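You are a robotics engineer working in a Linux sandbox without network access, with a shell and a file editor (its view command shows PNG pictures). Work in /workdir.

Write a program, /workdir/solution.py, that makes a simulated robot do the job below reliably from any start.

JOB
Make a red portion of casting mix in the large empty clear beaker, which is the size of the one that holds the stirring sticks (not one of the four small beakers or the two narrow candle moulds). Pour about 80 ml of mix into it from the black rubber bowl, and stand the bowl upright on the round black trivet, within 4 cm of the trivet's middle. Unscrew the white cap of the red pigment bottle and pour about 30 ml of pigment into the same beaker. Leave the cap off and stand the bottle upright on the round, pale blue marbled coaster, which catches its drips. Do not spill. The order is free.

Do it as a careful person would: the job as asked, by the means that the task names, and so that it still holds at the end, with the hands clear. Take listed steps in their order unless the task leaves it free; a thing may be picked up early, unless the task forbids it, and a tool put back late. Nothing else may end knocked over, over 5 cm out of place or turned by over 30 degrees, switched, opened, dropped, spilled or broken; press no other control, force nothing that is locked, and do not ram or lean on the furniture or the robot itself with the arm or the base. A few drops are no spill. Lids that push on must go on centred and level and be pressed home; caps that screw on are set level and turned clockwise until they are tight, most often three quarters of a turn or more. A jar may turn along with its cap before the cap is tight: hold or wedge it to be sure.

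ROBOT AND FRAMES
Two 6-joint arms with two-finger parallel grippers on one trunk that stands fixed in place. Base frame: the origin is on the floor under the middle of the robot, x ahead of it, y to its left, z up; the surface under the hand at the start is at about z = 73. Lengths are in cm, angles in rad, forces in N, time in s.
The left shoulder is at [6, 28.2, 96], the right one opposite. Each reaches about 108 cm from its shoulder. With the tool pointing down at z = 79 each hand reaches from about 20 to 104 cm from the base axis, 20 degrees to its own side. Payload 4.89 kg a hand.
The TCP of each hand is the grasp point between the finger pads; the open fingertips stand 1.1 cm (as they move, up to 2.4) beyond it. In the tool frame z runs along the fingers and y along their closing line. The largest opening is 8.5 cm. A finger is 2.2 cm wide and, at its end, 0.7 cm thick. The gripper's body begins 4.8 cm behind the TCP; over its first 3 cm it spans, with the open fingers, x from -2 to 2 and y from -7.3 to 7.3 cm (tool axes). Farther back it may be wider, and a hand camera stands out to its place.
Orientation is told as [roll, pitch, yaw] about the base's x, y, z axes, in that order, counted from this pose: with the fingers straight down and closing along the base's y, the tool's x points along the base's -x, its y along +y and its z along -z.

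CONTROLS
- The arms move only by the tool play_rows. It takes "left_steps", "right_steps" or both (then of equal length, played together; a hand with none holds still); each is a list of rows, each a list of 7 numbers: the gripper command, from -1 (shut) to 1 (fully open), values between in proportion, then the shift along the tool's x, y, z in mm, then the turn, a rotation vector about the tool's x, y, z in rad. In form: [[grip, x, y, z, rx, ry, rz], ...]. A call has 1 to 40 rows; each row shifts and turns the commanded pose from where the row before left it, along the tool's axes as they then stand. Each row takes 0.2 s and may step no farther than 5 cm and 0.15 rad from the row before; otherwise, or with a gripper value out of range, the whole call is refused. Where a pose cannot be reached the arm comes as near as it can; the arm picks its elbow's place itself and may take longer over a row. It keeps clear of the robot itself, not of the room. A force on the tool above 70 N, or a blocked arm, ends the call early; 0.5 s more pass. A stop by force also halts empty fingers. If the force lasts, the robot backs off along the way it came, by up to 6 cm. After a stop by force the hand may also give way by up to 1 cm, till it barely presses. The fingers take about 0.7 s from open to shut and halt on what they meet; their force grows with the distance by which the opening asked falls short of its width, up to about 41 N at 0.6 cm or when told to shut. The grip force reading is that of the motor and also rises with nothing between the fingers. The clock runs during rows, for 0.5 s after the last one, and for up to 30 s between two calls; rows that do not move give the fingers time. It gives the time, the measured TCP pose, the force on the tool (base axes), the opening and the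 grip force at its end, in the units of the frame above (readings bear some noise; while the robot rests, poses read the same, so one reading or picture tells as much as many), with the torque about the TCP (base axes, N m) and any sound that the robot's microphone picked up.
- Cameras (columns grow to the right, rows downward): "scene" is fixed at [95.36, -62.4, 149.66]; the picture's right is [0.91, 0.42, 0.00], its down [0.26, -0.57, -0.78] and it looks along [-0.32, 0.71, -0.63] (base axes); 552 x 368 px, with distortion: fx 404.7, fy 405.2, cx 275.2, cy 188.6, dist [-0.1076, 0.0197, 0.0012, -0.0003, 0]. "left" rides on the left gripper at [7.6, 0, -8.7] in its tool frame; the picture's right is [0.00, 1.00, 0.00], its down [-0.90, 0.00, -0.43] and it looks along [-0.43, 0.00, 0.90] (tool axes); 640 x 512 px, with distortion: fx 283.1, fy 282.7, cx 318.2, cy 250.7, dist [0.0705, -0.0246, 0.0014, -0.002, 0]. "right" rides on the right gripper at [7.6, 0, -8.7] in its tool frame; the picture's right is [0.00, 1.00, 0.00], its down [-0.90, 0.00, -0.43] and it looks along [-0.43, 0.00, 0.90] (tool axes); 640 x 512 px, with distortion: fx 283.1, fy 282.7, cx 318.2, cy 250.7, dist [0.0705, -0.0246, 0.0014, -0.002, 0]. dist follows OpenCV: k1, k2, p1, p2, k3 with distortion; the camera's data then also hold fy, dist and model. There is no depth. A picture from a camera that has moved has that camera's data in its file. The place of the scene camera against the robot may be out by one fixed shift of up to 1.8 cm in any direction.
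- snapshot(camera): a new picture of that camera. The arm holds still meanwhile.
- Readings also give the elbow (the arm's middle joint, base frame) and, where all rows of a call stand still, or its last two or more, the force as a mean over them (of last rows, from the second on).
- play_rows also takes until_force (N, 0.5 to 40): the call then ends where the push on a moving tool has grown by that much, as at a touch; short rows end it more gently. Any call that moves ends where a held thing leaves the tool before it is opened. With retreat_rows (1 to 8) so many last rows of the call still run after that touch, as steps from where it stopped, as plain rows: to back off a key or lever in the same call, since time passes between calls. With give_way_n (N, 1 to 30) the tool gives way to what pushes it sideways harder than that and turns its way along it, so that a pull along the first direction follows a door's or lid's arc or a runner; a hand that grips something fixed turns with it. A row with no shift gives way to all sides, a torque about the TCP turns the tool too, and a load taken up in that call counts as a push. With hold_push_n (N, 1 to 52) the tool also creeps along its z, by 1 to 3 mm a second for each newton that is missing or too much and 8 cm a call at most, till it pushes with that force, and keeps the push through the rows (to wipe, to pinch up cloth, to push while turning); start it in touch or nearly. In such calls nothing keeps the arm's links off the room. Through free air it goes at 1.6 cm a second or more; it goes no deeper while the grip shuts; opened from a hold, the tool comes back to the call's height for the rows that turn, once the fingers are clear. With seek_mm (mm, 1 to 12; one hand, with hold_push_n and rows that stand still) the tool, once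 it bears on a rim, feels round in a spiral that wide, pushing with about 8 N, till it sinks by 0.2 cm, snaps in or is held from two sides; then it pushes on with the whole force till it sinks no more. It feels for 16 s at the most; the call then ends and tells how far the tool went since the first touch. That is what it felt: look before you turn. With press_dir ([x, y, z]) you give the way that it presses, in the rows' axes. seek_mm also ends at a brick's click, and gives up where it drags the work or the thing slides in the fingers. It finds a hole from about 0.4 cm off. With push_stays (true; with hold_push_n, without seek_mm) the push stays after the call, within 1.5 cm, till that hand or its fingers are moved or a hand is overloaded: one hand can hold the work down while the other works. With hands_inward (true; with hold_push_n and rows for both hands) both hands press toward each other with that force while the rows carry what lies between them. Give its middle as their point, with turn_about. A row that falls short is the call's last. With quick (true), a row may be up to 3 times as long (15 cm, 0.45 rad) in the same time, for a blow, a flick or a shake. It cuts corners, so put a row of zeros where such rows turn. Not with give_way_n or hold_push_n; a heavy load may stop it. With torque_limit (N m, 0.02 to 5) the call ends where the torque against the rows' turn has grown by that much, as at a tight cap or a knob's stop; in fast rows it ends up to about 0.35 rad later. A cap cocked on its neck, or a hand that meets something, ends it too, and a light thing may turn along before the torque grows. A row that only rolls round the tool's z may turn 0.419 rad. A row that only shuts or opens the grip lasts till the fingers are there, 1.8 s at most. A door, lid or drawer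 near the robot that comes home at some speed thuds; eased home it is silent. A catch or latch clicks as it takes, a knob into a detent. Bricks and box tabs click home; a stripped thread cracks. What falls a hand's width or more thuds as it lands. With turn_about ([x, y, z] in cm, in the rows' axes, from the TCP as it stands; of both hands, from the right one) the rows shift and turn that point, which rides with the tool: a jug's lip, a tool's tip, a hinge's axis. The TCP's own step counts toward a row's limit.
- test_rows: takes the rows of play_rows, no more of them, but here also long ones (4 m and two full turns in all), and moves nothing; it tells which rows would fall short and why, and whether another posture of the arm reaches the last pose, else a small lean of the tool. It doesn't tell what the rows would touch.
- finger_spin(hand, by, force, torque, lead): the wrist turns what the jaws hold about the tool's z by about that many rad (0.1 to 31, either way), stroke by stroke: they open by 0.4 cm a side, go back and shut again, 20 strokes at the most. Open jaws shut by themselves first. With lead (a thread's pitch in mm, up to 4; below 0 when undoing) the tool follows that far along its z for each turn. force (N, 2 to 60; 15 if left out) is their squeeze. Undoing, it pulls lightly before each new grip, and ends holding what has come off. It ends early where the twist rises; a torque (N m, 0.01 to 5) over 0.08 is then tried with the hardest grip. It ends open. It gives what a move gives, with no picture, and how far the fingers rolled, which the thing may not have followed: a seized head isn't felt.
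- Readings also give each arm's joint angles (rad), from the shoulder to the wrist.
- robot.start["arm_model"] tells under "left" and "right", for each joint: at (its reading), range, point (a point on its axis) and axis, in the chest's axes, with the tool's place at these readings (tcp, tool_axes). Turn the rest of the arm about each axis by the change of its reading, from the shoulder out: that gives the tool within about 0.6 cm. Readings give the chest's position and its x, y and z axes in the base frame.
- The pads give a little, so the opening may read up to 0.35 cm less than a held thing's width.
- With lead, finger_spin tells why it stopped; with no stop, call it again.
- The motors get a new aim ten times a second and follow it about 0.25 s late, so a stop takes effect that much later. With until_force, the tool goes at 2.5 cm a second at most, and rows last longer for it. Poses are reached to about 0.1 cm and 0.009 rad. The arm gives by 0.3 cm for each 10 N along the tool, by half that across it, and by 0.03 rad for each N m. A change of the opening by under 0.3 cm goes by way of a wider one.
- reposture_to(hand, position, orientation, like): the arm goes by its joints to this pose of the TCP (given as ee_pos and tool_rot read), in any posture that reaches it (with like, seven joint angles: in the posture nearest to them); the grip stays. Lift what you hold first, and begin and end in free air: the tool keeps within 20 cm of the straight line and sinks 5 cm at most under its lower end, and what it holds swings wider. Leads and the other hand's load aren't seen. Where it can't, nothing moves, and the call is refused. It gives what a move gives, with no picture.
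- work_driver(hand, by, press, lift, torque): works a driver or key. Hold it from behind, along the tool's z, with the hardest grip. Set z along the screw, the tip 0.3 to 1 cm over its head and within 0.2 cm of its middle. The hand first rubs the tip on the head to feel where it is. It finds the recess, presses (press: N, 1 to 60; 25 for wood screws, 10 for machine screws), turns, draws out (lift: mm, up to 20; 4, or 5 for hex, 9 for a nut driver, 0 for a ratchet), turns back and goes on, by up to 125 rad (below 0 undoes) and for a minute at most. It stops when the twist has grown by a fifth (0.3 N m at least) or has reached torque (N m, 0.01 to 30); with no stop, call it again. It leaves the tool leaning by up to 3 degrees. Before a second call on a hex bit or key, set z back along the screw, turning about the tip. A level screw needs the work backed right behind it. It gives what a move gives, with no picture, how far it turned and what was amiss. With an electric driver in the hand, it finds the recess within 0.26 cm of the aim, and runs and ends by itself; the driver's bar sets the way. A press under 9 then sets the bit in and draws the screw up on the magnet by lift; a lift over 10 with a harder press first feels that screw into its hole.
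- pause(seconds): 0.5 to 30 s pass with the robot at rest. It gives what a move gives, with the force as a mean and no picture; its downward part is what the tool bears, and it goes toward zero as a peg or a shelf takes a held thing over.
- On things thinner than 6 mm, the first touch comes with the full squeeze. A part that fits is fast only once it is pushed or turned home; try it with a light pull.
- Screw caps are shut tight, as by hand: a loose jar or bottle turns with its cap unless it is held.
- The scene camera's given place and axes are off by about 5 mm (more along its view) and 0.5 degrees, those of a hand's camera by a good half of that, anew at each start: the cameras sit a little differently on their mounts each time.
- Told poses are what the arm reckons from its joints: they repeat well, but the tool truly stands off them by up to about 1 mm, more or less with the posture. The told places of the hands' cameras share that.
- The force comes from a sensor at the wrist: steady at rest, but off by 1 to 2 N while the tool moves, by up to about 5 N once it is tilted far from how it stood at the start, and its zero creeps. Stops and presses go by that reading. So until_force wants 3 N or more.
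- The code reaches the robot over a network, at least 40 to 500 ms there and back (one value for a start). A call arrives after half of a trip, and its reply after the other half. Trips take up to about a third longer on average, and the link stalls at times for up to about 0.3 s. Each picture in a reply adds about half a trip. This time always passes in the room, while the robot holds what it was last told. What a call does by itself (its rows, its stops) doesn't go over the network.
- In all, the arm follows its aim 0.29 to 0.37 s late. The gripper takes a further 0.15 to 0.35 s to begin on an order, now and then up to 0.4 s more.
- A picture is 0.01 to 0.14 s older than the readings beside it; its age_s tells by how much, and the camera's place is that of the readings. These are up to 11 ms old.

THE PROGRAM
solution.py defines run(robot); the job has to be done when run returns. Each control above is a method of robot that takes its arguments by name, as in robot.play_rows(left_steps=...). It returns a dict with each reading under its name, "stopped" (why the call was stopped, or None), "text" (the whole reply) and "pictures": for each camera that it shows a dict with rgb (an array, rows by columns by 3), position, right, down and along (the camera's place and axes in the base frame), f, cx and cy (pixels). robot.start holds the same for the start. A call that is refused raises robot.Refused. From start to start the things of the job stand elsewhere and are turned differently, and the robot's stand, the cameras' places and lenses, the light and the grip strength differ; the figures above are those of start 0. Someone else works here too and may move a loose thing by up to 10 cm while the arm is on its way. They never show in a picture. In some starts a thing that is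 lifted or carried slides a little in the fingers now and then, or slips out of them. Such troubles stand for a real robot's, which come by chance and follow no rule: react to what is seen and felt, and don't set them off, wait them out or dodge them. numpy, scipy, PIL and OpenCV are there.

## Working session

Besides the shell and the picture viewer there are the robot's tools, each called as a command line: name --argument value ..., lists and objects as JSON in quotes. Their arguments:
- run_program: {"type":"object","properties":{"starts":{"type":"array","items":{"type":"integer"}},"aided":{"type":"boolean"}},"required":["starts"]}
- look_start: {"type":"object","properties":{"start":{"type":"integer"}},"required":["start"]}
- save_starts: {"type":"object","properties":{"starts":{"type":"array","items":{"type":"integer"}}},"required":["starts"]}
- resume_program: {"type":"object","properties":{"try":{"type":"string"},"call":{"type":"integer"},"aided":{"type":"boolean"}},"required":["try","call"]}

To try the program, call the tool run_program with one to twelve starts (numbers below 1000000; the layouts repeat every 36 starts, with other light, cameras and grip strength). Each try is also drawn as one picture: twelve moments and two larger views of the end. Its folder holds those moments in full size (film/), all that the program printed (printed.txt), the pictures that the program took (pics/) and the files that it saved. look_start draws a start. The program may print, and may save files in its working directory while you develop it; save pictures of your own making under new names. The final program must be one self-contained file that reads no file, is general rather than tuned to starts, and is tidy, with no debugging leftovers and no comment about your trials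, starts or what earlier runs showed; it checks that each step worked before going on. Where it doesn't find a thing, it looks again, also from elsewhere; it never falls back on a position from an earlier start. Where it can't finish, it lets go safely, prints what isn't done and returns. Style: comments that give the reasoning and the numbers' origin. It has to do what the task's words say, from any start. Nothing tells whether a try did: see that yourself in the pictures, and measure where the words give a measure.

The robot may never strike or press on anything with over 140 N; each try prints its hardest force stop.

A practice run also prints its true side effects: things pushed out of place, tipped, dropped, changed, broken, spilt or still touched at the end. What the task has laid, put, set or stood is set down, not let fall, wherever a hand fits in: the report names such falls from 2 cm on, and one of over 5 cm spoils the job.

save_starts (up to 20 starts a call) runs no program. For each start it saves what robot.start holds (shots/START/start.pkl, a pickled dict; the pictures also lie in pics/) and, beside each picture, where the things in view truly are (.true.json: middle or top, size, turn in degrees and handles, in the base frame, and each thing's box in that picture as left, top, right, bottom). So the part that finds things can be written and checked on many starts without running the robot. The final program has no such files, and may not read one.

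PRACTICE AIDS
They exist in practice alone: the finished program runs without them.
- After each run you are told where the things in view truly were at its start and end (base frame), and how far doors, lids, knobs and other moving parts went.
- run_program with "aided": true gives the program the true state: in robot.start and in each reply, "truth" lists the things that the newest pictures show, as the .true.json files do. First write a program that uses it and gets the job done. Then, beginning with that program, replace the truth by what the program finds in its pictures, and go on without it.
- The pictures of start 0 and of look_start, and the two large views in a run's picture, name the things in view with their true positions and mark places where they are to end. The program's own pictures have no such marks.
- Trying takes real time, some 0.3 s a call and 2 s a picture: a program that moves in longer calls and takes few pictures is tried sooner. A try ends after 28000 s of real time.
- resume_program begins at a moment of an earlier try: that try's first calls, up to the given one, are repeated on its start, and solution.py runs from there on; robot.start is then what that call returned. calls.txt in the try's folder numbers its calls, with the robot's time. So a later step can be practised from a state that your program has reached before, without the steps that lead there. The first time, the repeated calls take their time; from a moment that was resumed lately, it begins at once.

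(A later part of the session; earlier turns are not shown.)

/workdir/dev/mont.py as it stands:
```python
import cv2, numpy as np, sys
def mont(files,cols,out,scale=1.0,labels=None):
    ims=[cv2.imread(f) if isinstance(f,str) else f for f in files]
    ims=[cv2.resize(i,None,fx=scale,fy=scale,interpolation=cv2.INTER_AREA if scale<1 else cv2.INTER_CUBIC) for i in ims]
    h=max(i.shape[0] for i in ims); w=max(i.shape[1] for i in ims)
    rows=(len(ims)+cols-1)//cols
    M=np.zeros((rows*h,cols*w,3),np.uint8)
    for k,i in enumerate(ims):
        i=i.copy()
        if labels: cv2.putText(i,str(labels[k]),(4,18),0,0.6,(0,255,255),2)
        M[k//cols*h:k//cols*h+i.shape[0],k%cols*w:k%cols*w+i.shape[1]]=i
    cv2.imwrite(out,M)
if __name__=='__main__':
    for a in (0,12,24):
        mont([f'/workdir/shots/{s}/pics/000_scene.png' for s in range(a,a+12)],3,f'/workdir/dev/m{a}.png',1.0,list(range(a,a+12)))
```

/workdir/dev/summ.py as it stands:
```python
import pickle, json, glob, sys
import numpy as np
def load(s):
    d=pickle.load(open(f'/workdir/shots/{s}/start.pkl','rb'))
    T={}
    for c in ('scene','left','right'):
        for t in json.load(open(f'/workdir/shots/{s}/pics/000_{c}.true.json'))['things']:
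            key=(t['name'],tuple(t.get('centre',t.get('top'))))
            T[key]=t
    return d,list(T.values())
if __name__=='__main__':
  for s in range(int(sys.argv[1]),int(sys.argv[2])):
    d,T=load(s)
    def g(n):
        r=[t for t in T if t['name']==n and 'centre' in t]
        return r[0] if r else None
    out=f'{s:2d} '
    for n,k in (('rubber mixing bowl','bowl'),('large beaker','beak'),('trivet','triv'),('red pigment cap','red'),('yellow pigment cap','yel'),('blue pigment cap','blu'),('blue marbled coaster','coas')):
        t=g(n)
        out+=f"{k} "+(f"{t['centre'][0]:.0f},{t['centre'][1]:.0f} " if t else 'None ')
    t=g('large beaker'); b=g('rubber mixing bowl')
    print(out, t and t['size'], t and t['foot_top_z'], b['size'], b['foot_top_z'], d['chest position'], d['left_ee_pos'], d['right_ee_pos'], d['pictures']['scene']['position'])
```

View /workdir/dev/m0.png

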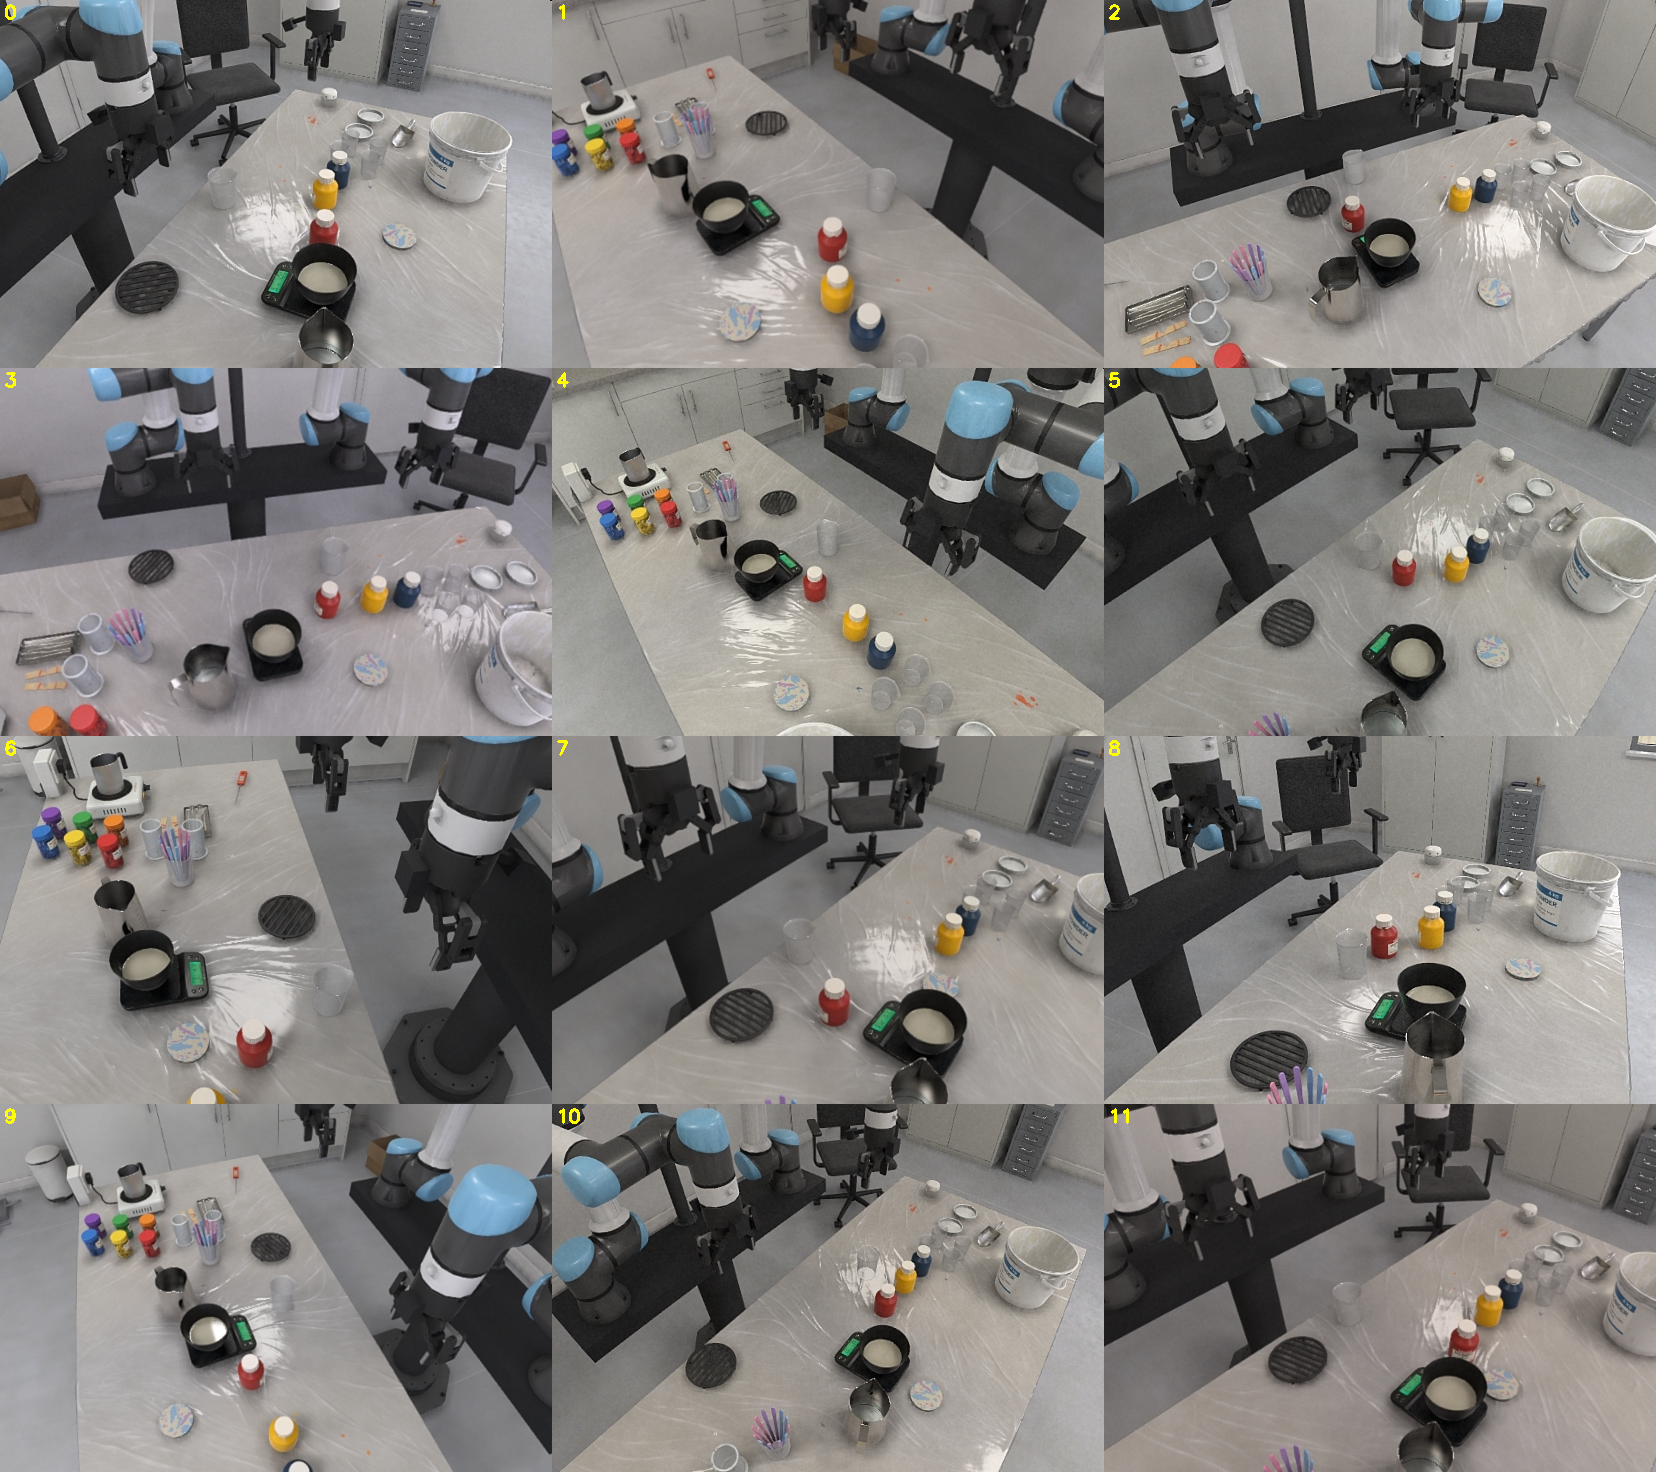

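View /workdir/dev/m12.png

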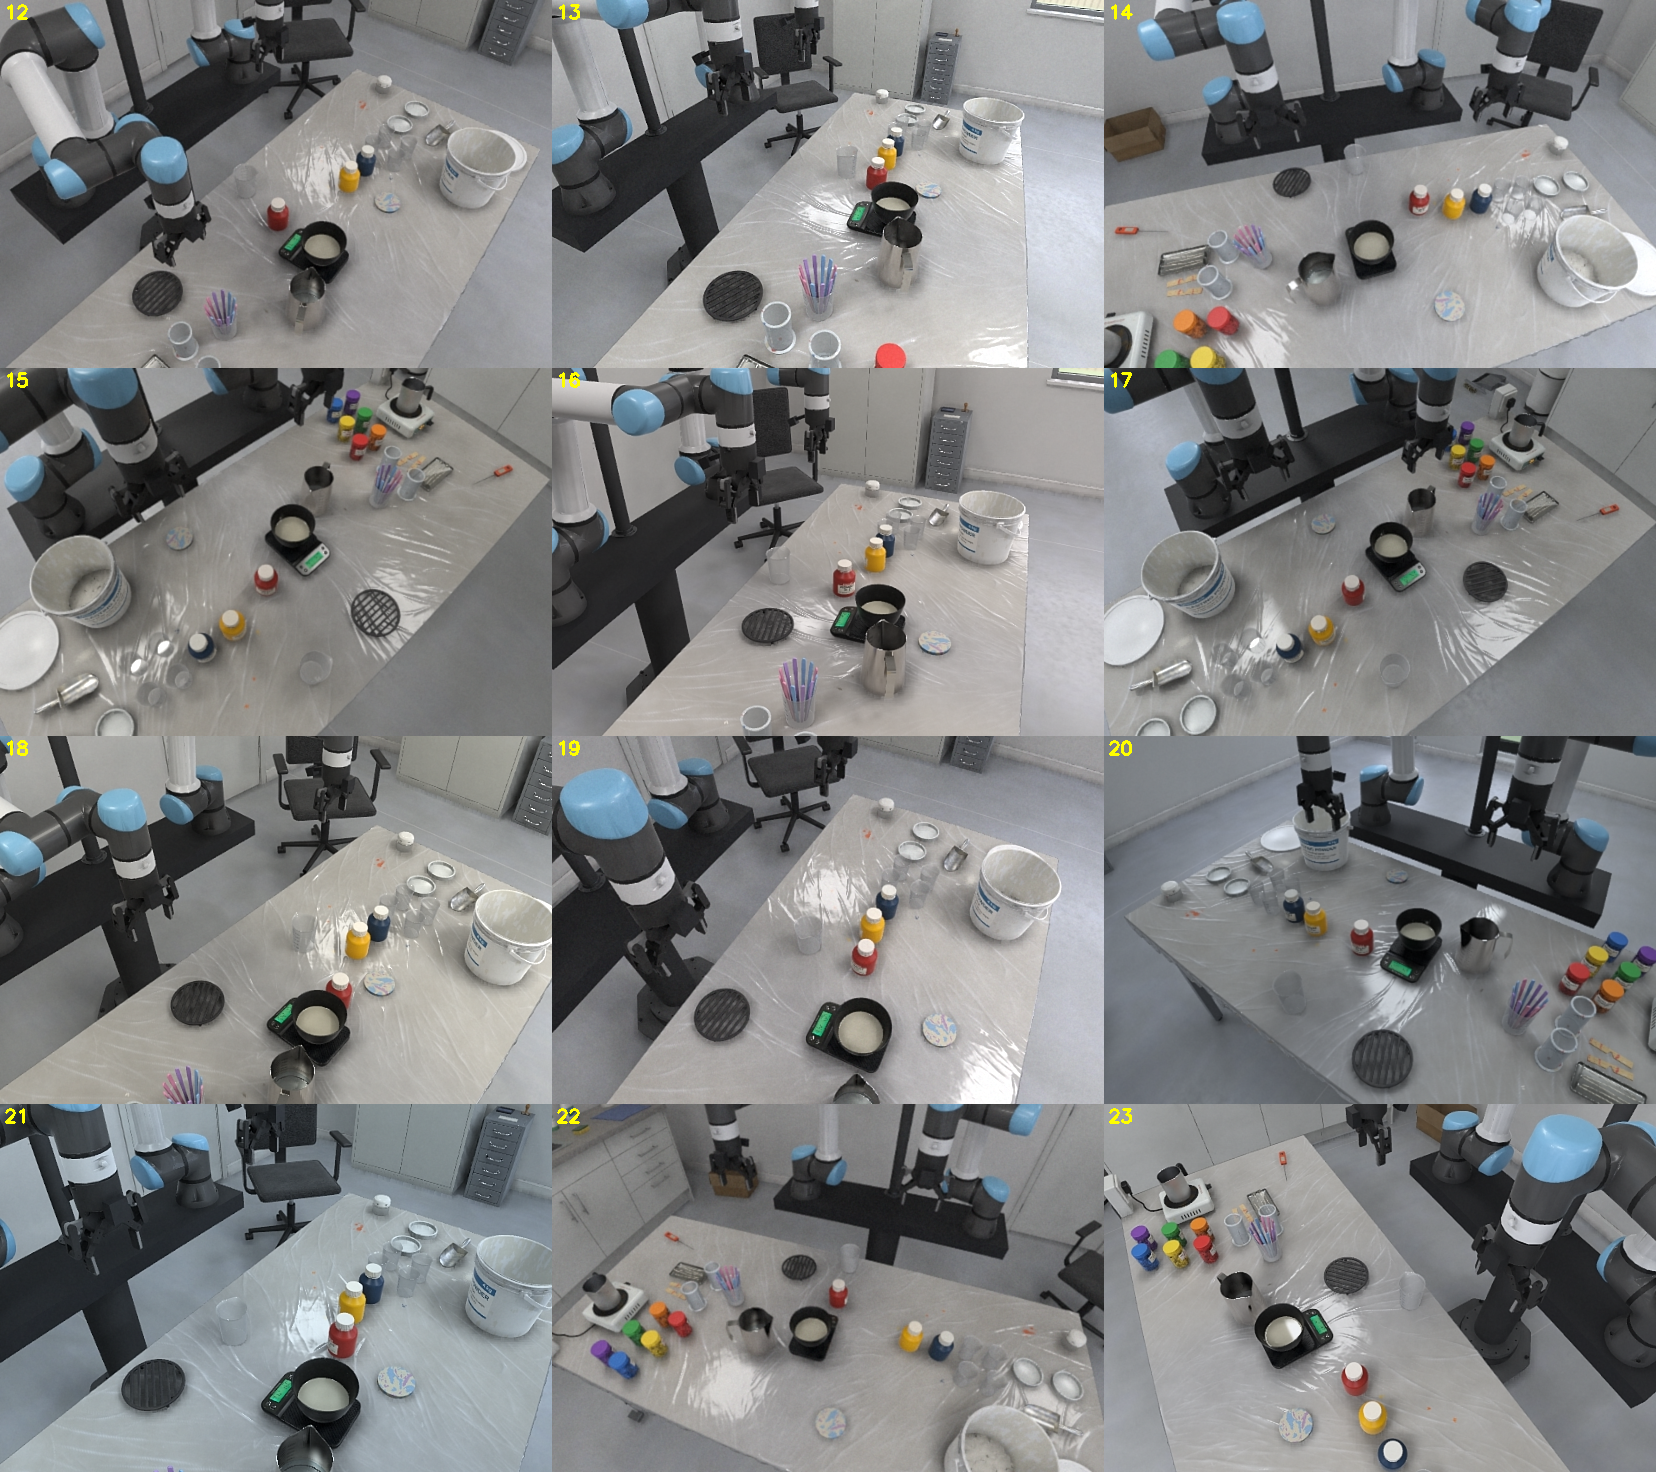

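View /workdir/dev/m24.png

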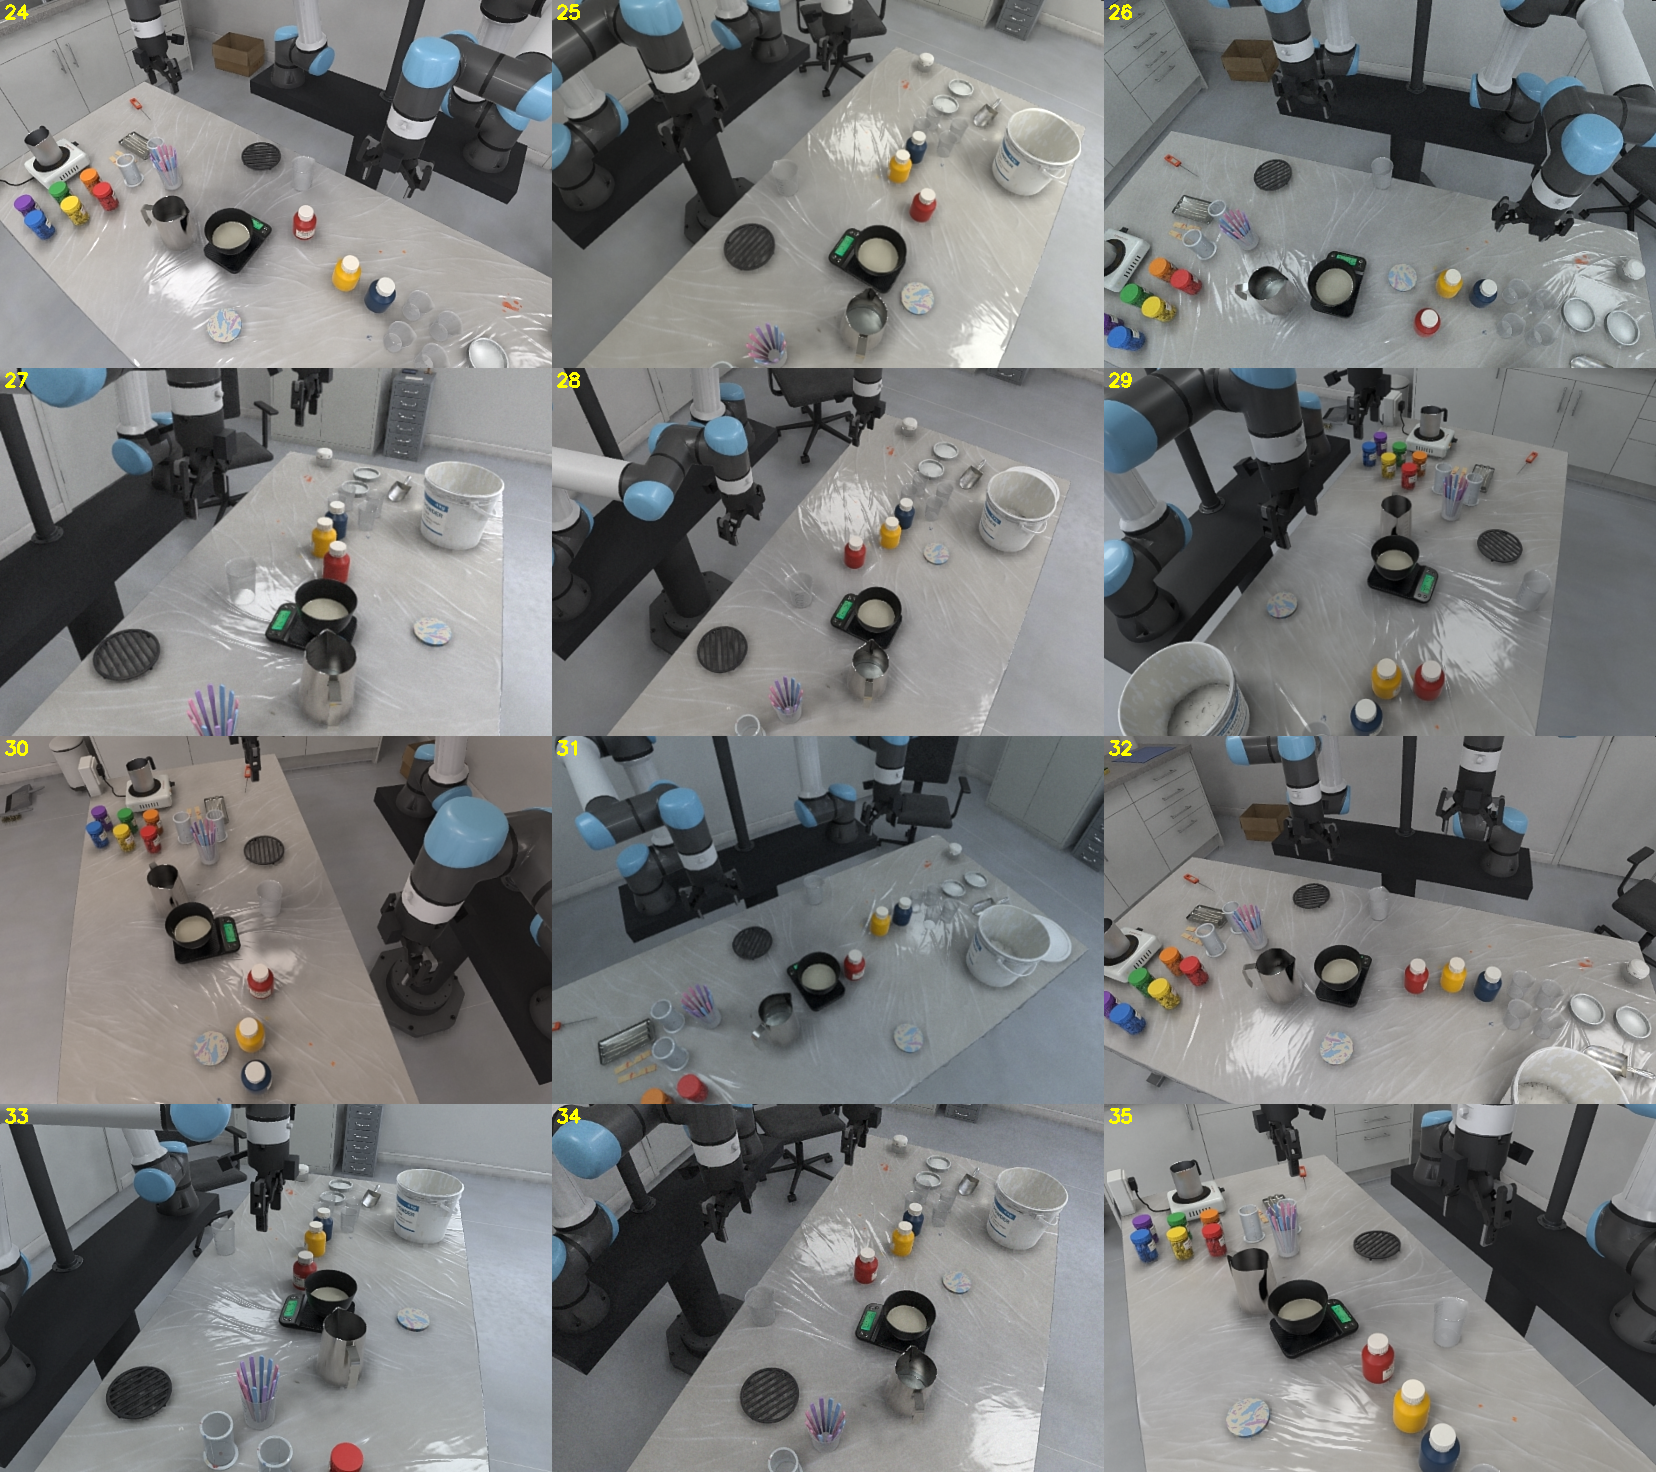

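```bash
cd /workdir; cat > dev/s2.py <<'E'
from summ import *
from collections import Counter
C=Counter()
for s in range(36):
    d,T=load(s)
    for t in T: C[(t['name'],tuple(t.get('size',[])),tuple(t.get('foot_top_z',[])))]+=1
for k,v in C.most_common(): print(k,v)
d,T=load(12)
for t in T: print(t)
d,T=load(15)
for t in T: print(t)
E
cd dev; python3 s2.py
```

```text
('stirring stick', (1.0, 0.3, 14.1), (73.4, 87.4)) 79
('pigment bottle', (6.8, 6.8, 10.0), (73.0, 83.0)) 75
('stirring stick', (1.0, 0.3, 14.1), (73.4, 87.3)) 67
('rubber mixing bowl', (13.2, 13.2, 8.8), (75.9, 84.6)) 36
('large beaker', (8.5, 7.6, 9.8), (73.0, 82.8)) 36
('trivet', (9.8, 9.8), ()) 36
('blue marbled coaster', (8.6, 8.6, 1.0), (73.0, 74.0)) 36
('yellow pigment cap', (4.2, 4.2, 1.6), (81.7, 83.3)) 31
('blue pigment cap', (4.2, 4.2, 1.6), (81.7, 83.3)) 27
('small beaker', (6.7, 6.0, 7.4), (73.0, 80.4)) 27
('red pigment cap', (4.2, 4.2, 1.6), (81.7, 83.3)) 26
('trivet', (14.4, 14.4, 1.4), (73.0, 74.4)) 18
('power button', (), ()) 8
('tare button', (), ()) 8
('steel measuring jug', (15.5, 10.7, 13.8), (73.0, 86.8)) 6
('timer button', (), ()) 4
('unit button', (), ()) 3
('ribbed scale mat', (12.6, 12.9, 0.2), (75.6, 75.9)) 3
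('digital scale', (12.6, 19.0, 2.6), (73.0, 75.6)) 3
{'name': 'rubber mixing bowl', 'centre': [82.2, -9.6, 80.3], 'size': [13.2, 13.2, 8.8], 'yaw': -88.0, 'tilt': 0, 'foot_top_z': [75.9, 84.6], 'box': [520, 253, 646, 349]}
{'name': 'large beaker', 'centre': [46.6, -2.0, 77.9], 'size': [8.5, 7.6, 9.8], 'yaw': -145.0, 'tilt': 0, 'foot_top_z': [73.0, 82.8]}
{'name': 'trivet', 'top': [52.4, -47.7, 74.4], 'size': [9.8, 9.8], 'yaw': 91.0}
{'name': 'pigment bottle', 'centre': [63.2, -6.2, 78.0], 'size': [6.8, 6.8, 10.0], 'yaw': 172.0, 'tilt': 0, 'foot_top_z': [73.0, 83.0], 'box': [579, 109, 646, 174]}
{'name': 'blue marbled coaster', 'centre': [86.7, 23.1, 73.5], 'size': [8.6, 8.6, 1.0], 'yaw': -169.0, 'tilt': 0, 'foot_top_z': [73.0, 74.0]}
{'name': 'stirring stick', 'centre': [71.8, -43.9, 80.4], 'size': [1.0, 0.3, 14.1], 'yaw': -81.0, 'tilt': 10, 'foot_top_z': [73.4, 87.4], 'box': [314, 209, 324, 232]}
{'name': 'stirring stick', 'centre': [71.9, -42.5, 80.4], 'size': [1.0, 0.3, 14.1], 'yaw': -111.0, 'tilt': 10, 'foot_top_z': [73.4, 87.3], 'box': [325, 210, 343, 233]}
{'name': 'stirring stick', 'centre': [72.4, -45.3, 80.4], 'size': [1.0, 0.3, 14.1], 'yaw': -50.0, 'tilt': 10, 'foot_top_z': [73.4, 87.4], 'box': [297, 211, 317, 240]}
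{'name': 'stirring stick', 'centre': [72.8, -41.2, 80.4], 'size': [1.0, 0.3, 14.1], 'yaw': -143.0, 'tilt': 11, 'foot_top_z': [73.4, 87.3], 'box': [331, 214, 359, 245]}
{'name': 'stirring stick', 'centre': [73.5, -46.1, 80.4], 'size': [1.0, 0.3, 14.1], 'yaw': -21.0, 'tilt': 10, 'foot_top_z': [73.4, 87.4], 'box': [288, 222, 307, 254]}
{'name': 'stirring stick', 'centre': [74.1, -40.7, 80.4], 'size': [1.0, 0.3, 14.1], 'yaw': -174.0, 'tilt': 10, 'foot_top_z': [73.4, 87.3], 'box': [340, 227, 363, 262]}
{'name': 'stirring stick', 'centre': [74.9, -46.2, 80.4], 'size': [1.0, 0.3, 14.1], 'yaw': 8.0, 'tilt': 10, 'foot_top_z': [73.4, 87.4], 'box': [288, 222, 313, 270]}
{'name': 'stirring stick', 'centre': [75.5, -41.0, 80.4], 'size': [1.0, 0.3, 14.1], 'yaw': 158.0, 'tilt': 10, 'foot_top_z': [73.4, 87.4], 'box': [331, 226, 359, 277]}
{'name': 'stirring stick', 'centre': [76.2, -45.7, 80.4], 'size': [1.0, 0.3, 14.1], 'yaw': 38.0, 'tilt': 10, 'foot_top_z': [73.4, 87.4], 'box': [294, 224, 315, 284]}
{'name': 'stirring stick', 'centre': [76.7, -41.8, 80.4], 'size': [1.0, 0.3, 14.1], 'yaw': 128.0, 'tilt': 10, 'foot_top_z': [73.4, 87.4], 'box': [327, 226, 348, 288]}
{'name': 'stirring stick', 'centre': [77.1, -44.5, 80.4], 'size': [1.0, 0.3, 14.1], 'yaw': 70.0, 'tilt': 10, 'foot_top_z': [73.4, 87.4], 'box': [309, 231, 321, 292]}
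{'name': 'rubber mixing bowl', 'centre': [57.8, 9.6, 80.3], 'size': [13.2, 13.2, 8.8], 'yaw': 92.0, 'tilt': 0, 'foot_top_z': [75.9, 84.6], 'box': [477, 170, 586, 259]}
{'name': 'large beaker', 'centre': [91.1, -13.1, 77.9], 'size': [8.5, 7.6, 9.8], 'yaw': -109.0, 'tilt': 0, 'foot_top_z': [73.0, 82.8], 'box': [339, 326, 379, 385]}
{'name': 'trivet', 'top': [91.3, 11.8, 74.4], 'size': [9.8, 9.8], 'yaw': 89.0}
{'name': 'pigment bottle', 'centre': [64.0, -6.1, 78.0], 'size': [6.8, 6.8, 10.0], 'yaw': 46.0, 'tilt': 0, 'foot_top_z': [73.0, 83.0], 'box': [381, 213, 427, 260]}
{'name': 'blue marbled coaster', 'centre': [33.4, -16.4, 73.5], 'size': [8.6, 8.6, 1.0], 'yaw': 70.0, 'tilt': 0, 'foot_top_z': [73.0, 74.0], 'box': [324, -10, 385, 66]}
{'name': 'yellow pigment cap', 'centre': [68.0, -21.5, 82.5], 'size': [4.2, 4.2, 1.6], 'yaw': 100.0, 'tilt': 0, 'foot_top_z': [81.7, 83.3], 'box': [306, 259, 331, 284]}
{'name': 'blue pigment cap', 'centre': [67.5, -31.5, 82.5], 'size': [4.2, 4.2, 1.6], 'yaw': 85.0, 'tilt': 0, 'foot_top_z': [81.7, 83.3], 'box': [245, 256, 273, 282]}
{'name': 'steel measuring jug', 'centre': [51.2, 27.2, 79.9], 'size': [15.5, 10.7, 13.8], 'yaw': 114.0, 'tilt': 0, 'foot_top_z': [73.0, 86.8], 'handles': [[48.1, 34.1, 81.0]], 'box': [565, 127, 646, 208]}
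{'name': 'red pigment cap', 'centre': [64.0, -6.1, 82.5], 'size': [4.2, 4.2, 1.6], 'yaw': 46.0, 'tilt': 0, 'foot_top_z': [81.7, 83.3], 'box': [399, 237, 427, 264]}
{'name': 'ribbed scale mat', 'centre': [57.6, 9.5, 75.8], 'size': [12.6, 12.9, 0.2], 'yaw': 92.0, 'tilt': 0, 'foot_top_z': [75.6, 75.9], 'box': [457, 160, 547, 236]}
{'name': 'pigment bottle', 'centre': [68.0, -21.5, 78.0], 'size': [6.8, 6.8, 10.0], 'yaw': 100.0, 'tilt': 0, 'foot_top_z': [73.0, 83.0], 'box': [299, 233, 337, 275]}
{'name': 'pigment bottle', 'centre': [67.5, -31.5, 78.0], 'size': [6.8, 6.8, 10.0], 'yaw': 85.0, 'tilt': 0, 'foot_top_z': [73.0, 83.0], 'box': [243, 230, 285, 276]}
{'name': 'digital scale', 'centre': [60.5, 9.7, 74.3], 'size': [12.6, 19.0, 2.6], 'yaw': 92.0, 'tilt': 0, 'foot_top_z': [73.0, 75.6], 'box': [447, 158, 538, 261]}
{'name': 'stirring stick', 'centre': [64.5, 40.9, 80.4], 'size': [1.0, 0.3, 14.1], 'yaw': -22.0, 'tilt': 10, 'foot_top_z': [73.4, 87.4]}
{'name': 'tare button', 'centre': [66.6, 14.7, 75.1], 'handles': [[66.6, 14.7, 75.2]], 'moves': 'slides', 'axis': [-0.2, -0.01, -0.98], 'now': -0.0, 'shut_open': [0.0, 0.1]}
{'name': 'stirring stick', 'centre': [63.3, 41.8, 80.4], 'size': [1.0, 0.3, 14.1], 'yaw': -52.0, 'tilt': 10, 'foot_top_z': [73.4, 87.4]}
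```

```bash
cd /workdir/dev; python3 -c "
from mont import *
ss=[1,2,15,20,29,33]
mont([f'/workdir/shots/{s}/pics/000_{c}.png' for s in ss for c in ('right','left')],4,'m.png',0.75,[f'{s}{c}' for s in ss for c in 'RL'])"
```

```text
(no output)
```

View /workdir/dev/m.png

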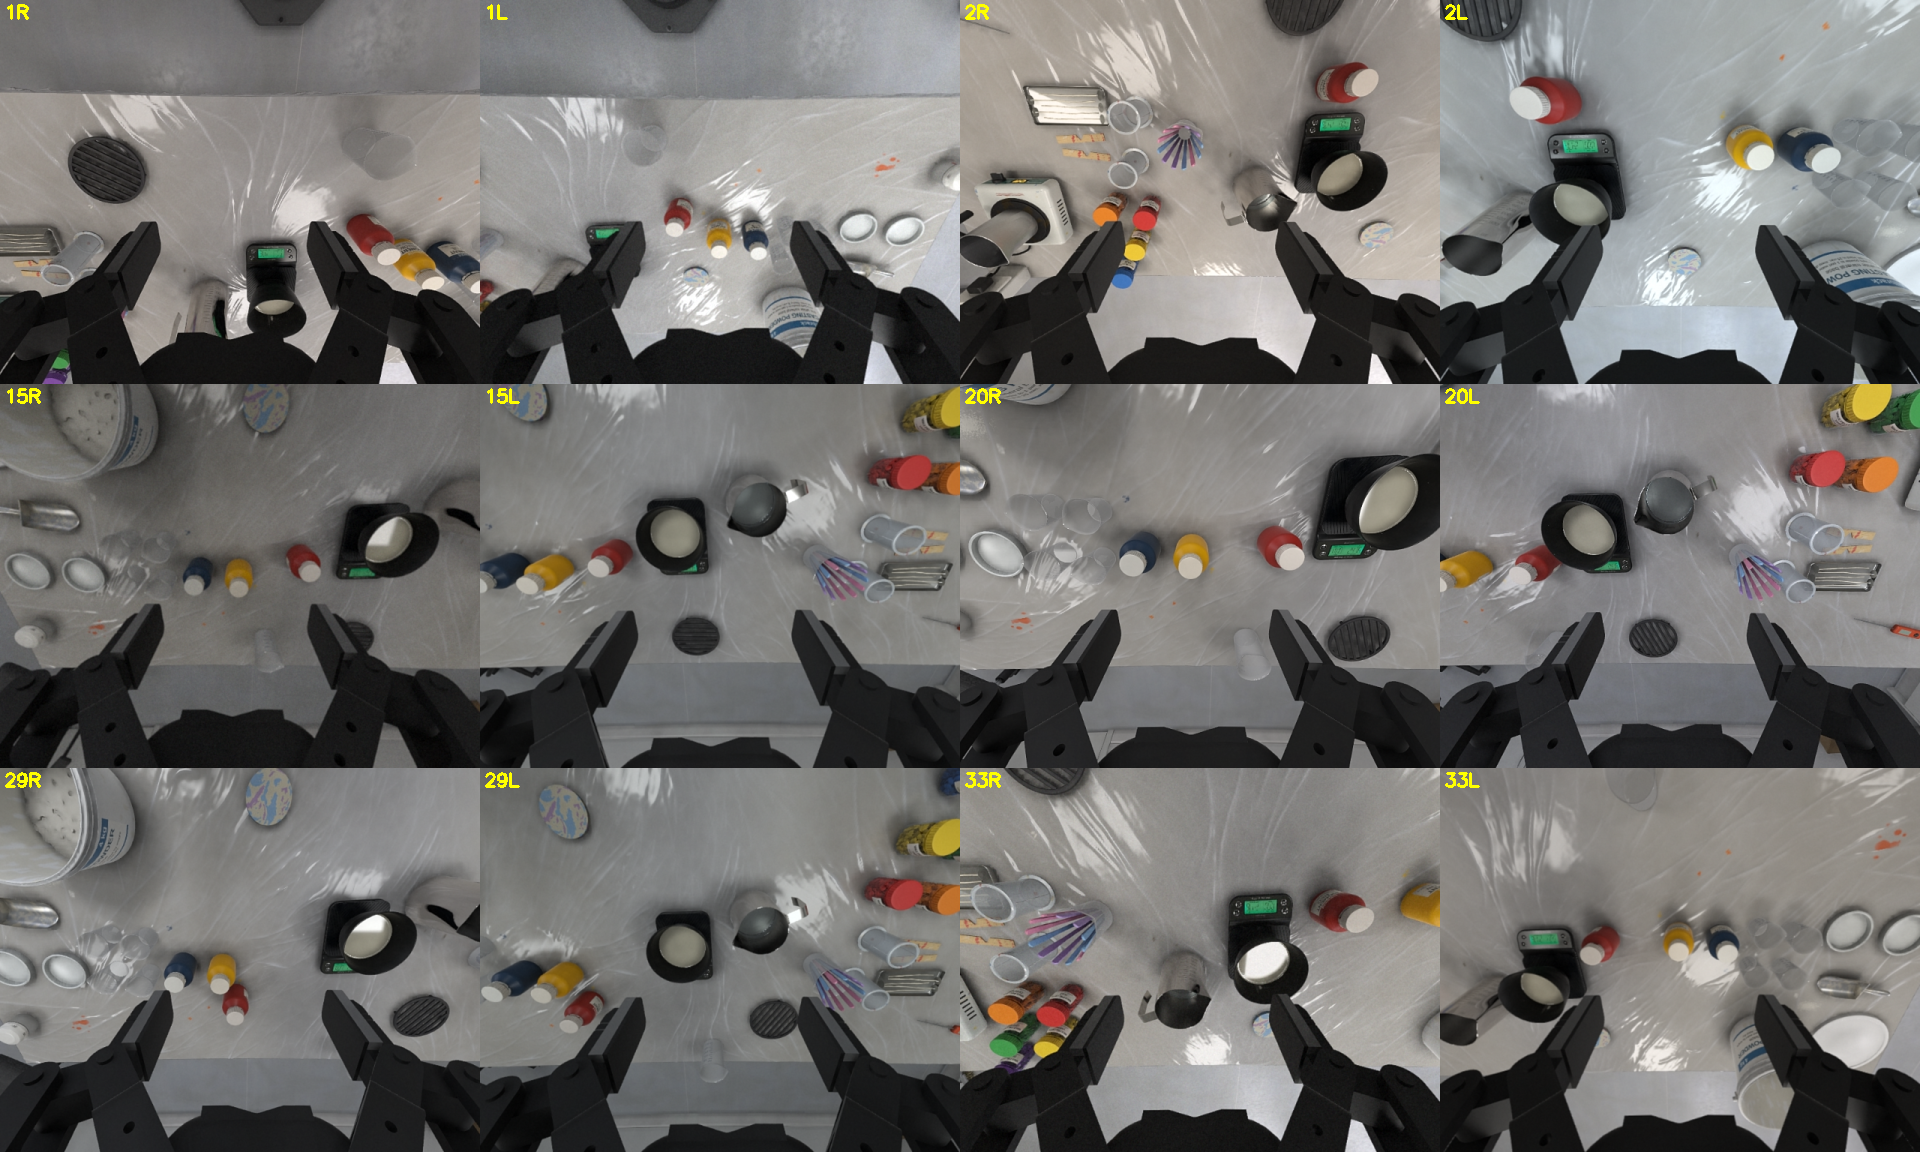

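```bash
cd /workdir/dev; cat > lay.py <<'E'
from summ import *
def layout(s):
    d,T=load(s)
    t=json.load(open(f'/workdir/shots/{s}/pics/000_scene.true.json'))['things']
    L={'bowl':t[0],'beaker':t[1],'trivet':t[2],'bottle':t[3],'coaster':t[4]}
    assert t[3]['name']=='pigment bottle'
    out={k:np.array((v.get('centre') or v.get('top'))[:2]) for k,v in L.items()}
    out['yaw']={k:v['yaw'] for k,v in L.items()}
    out['sgn']=1 if L['bowl']['yaw']<0 else -1
    return out
if __name__=='__main__':
  for s in range(36):
    L=layout(s)
    print(s,L['sgn'],' '.join(f"{k}({L[k][0]:.0f},{L[k][1]:.0f})" for k in ('bowl','beaker','trivet','bottle','coaster')),'| rel',' '.join(f"{k[:4]}({L['sgn']*(L[k]-L['bowl'])[0]:.0f},{L['sgn']*(L[k]-L['bowl'])[1]:.0f})" for k in ('beaker','trivet','bottle','coaster')), L['yaw']['beaker'])
E
python3 lay.py; python3 -c "import matplotlib; print(matplotlib.__version__)"; pip list 2>/dev/null
```

```text
0 1 bowl(82,-10) beaker(47,10) trivet(46,-23) bottle(77,6) coaster(94,17) | rel beak(-36,20) triv(-36,-14) bott(-5,16) coas(12,26) -138.0
1 1 bowl(92,-10) beaker(56,6) trivet(61,-44) bottle(75,11) coaster(101,14) | rel beak(-36,16) triv(-31,-35) bott(-17,20) coas(9,24) -106.0
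2 1 bowl(67,-5) beaker(29,3) trivet(34,-16) bottle(49,-7) coaster(88,15) | rel beak(-38,7) triv(-33,-12) bott(-18,-2) coas(21,20) -58.0
3 1 bowl(82,-5) beaker(56,20) trivet(44,-36) bottle(71,13) coaster(92,18) | rel beak(-26,25) triv(-38,-32) bott(-11,18) coas(9,23) -102.0
4 1 bowl(82,-5) beaker(58,-3) trivet(57,-33) bottle(72,10) coaster(96,30) | rel beak(-24,2) triv(-25,-28) bott(-10,14) coas(13,34) 74.0
5 1 bowl(92,0) beaker(61,18) trivet(60,-13) bottle(72,20) coaster(104,18) | rel beak(-31,17) triv(-32,-13) bott(-20,20) coas(12,18) -122.0
6 1 bowl(92,-5) beaker(54,6) trivet(59,-19) bottle(72,15) coaster(85,11) | rel beak(-38,11) triv(-33,-15) bott(-20,20) coas(-7,16) 9.0
7 1 bowl(87,0) beaker(49,5) trivet(52,-18) bottle(67,-5) coaster(82,18) | rel beak(-38,4) triv(-36,-19) bott(-20,-5) coas(-5,17) -128.0
8 1 bowl(87,-5) beaker(64,7) trivet(63,-26) bottle(68,17) coaster(102,24) | rel beak(-23,12) triv(-24,-21) bott(-20,22) coas(15,28) -58.0
9 1 bowl(87,-5) beaker(63,-11) trivet(58,-36) bottle(79,9) coaster(101,14) | rel beak(-24,-6) triv(-29,-31) bott(-8,14) coas(14,18) -74.0
10 1 bowl(82,-5) beaker(58,24) trivet(44,-34) bottle(72,14) coaster(97,-4) | rel beak(-24,29) triv(-38,-29) bott(-10,19) coas(15,0) -39.0
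11 1 bowl(92,-5) beaker(55,1) trivet(57,-18) bottle(84,11) coaster(96,10) | rel beak(-37,5) triv(-35,-13) bott(-8,16) coas(4,14) 146.0
12 1 bowl(82,-10) beaker(47,-2) trivet(52,-48) bottle(63,-6) coaster(87,23) | rel beak(-36,8) triv(-30,-38) bott(-19,3) coas(4,33) -145.0
13 1 bowl(92,-10) beaker(70,10) trivet(64,-49) bottle(82,8) coaster(100,12) | rel beak(-22,20) triv(-28,-39) bott(-10,18) coas(7,22) 65.0
14 1 bowl(72,0) beaker(34,4) trivet(35,-22) bottle(58,20) coaster(93,18) | rel beak(-39,3) triv(-38,-22) bott(-15,20) coas(21,18) -113.0
15 -1 bowl(58,10) beaker(91,-13) trivet(91,12) bottle(64,-6) coaster(33,-16) | rel beak(-33,23) triv(-34,-2) bott(-6,16) coas(24,26) -109.0
16 1 bowl(87,-10) beaker(51,4) trivet(59,-19) bottle(72,5) coaster(103,-9) | rel beak(-36,14) triv(-29,-9) bott(-15,14) coas(16,1) -95.0
17 -1 bowl(58,-0) beaker(89,-22) trivet(82,19) bottle(63,-18) coaster(33,-12) | rel beak(-31,22) triv(-24,-20) bott(-5,17) coas(25,12) 113.0
18 1 bowl(92,0) beaker(68,23) trivet(62,-13) bottle(89,13) coaster(94,26) | rel beak(-24,22) triv(-30,-13) bott(-3,12) coas(2,25) -17.0
19 1 bowl(87,-5) beaker(63,15) trivet(53,-14) bottle(79,16) coaster(104,7) | rel beak(-24,19) triv(-34,-10) bott(-8,20) coas(17,12) 95.0
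20 -1 bowl(58,10) beaker(92,-8) trivet(92,20) bottle(66,-4) coaster(30,-15) | rel beak(-35,18) triv(-34,-11) bott(-8,14) coas(28,25) 35.0
21 1 bowl(87,-5) beaker(57,3) trivet(52,-20) bottle(81,15) coaster(96,13) | rel beak(-30,8) triv(-35,-16) bott(-6,19) coas(9,18) -66.0
22 1 bowl(82,-10) beaker(44,-8) trivet(51,-27) bottle(63,-7) coaster(105,5) | rel beak(-38,2) triv(-31,-17) bott(-20,3) coas(23,14) -138.0
23 1 bowl(87,-10) beaker(49,-4) trivet(62,-22) bottle(76,11) coaster(95,13) | rel beak(-38,5) triv(-25,-13) bott(-11,20) coas(7,22) 81.0
24 1 bowl(82,-10) beaker(49,-7) trivet(47,-26) bottle(65,4) coaster(101,3) | rel beak(-33,3) triv(-35,-16) bott(-17,13) coas(18,12) -23.0
25 1 bowl(87,-10) beaker(51,-3) trivet(56,-25) bottle(90,13) coaster(101,-11) | rel beak(-36,7) triv(-32,-16) bott(2,22) coas(14,-2) -8.0
26 1 bowl(82,-5) beaker(40,-2) trivet(48,-43) bottle(84,22) coaster(73,13) | rel beak(-42,2) triv(-34,-38) bott(2,27) coas(-10,18) -171.0
27 1 bowl(72,0) beaker(50,6) trivet(35,-22) bottle(69,22) coaster(95,11) | rel beak(-23,6) triv(-37,-22) bott(-4,21) coas(23,10) -90.0
28 1 bowl(87,0) beaker(63,-2) trivet(54,-28) bottle(71,18) coaster(93,34) | rel beak(-24,-3) triv(-34,-29) bott(-16,18) coas(6,34) 16.0
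29 -1 bowl(58,-0) beaker(96,6) trivet(84,24) bottle(77,-28) coaster(33,-22) | rel beak(-38,-7) triv(-26,-25) bott(-19,28) coas(25,21) -76.0
30 1 bowl(92,-5) beaker(68,-12) trivet(65,-37) bottle(77,13) coaster(92,27) | rel beak(-24,-7) triv(-27,-32) bott(-16,18) coas(-0,31) -68.0
31 1 bowl(67,-5) beaker(31,14) trivet(39,-16) bottle(68,8) coaster(95,10) | rel beak(-36,19) triv(-28,-12) bott(0,13) coas(27,14) -133.0
32 1 bowl(72,0) beaker(39,2) trivet(38,-26) bottle(66,21) coaster(90,6) | rel beak(-33,2) triv(-34,-26) bott(-7,21) coas(18,6) -4.0
33 1 bowl(67,5) beaker(28,30) trivet(32,-31) bottle(58,19) coaster(89,11) | rel beak(-39,24) triv(-35,-36) bott(-9,13) coas(22,6) -58.0
34 1 bowl(87,-10) beaker(50,-19) trivet(63,-40) bottle(70,6) coaster(97,15) | rel beak(-37,-10) triv(-24,-30) bott(-17,16) coas(10,24) -118.0
35 1 bowl(72,0) beaker(43,17) trivet(40,-22) bottle(62,18) coaster(90,16) | rel beak(-29,17) triv(-32,-23) bott(-10,18) coas(18,16) 0.0Traceback (most recent call last):
  File "<string>", line 1, in <module>
    import matplotlib; print(matplotlib.__version__)
    ^^^^^^^^^^^^^^^^^
ModuleNotFoundError: No module named 'matplotlib'
```

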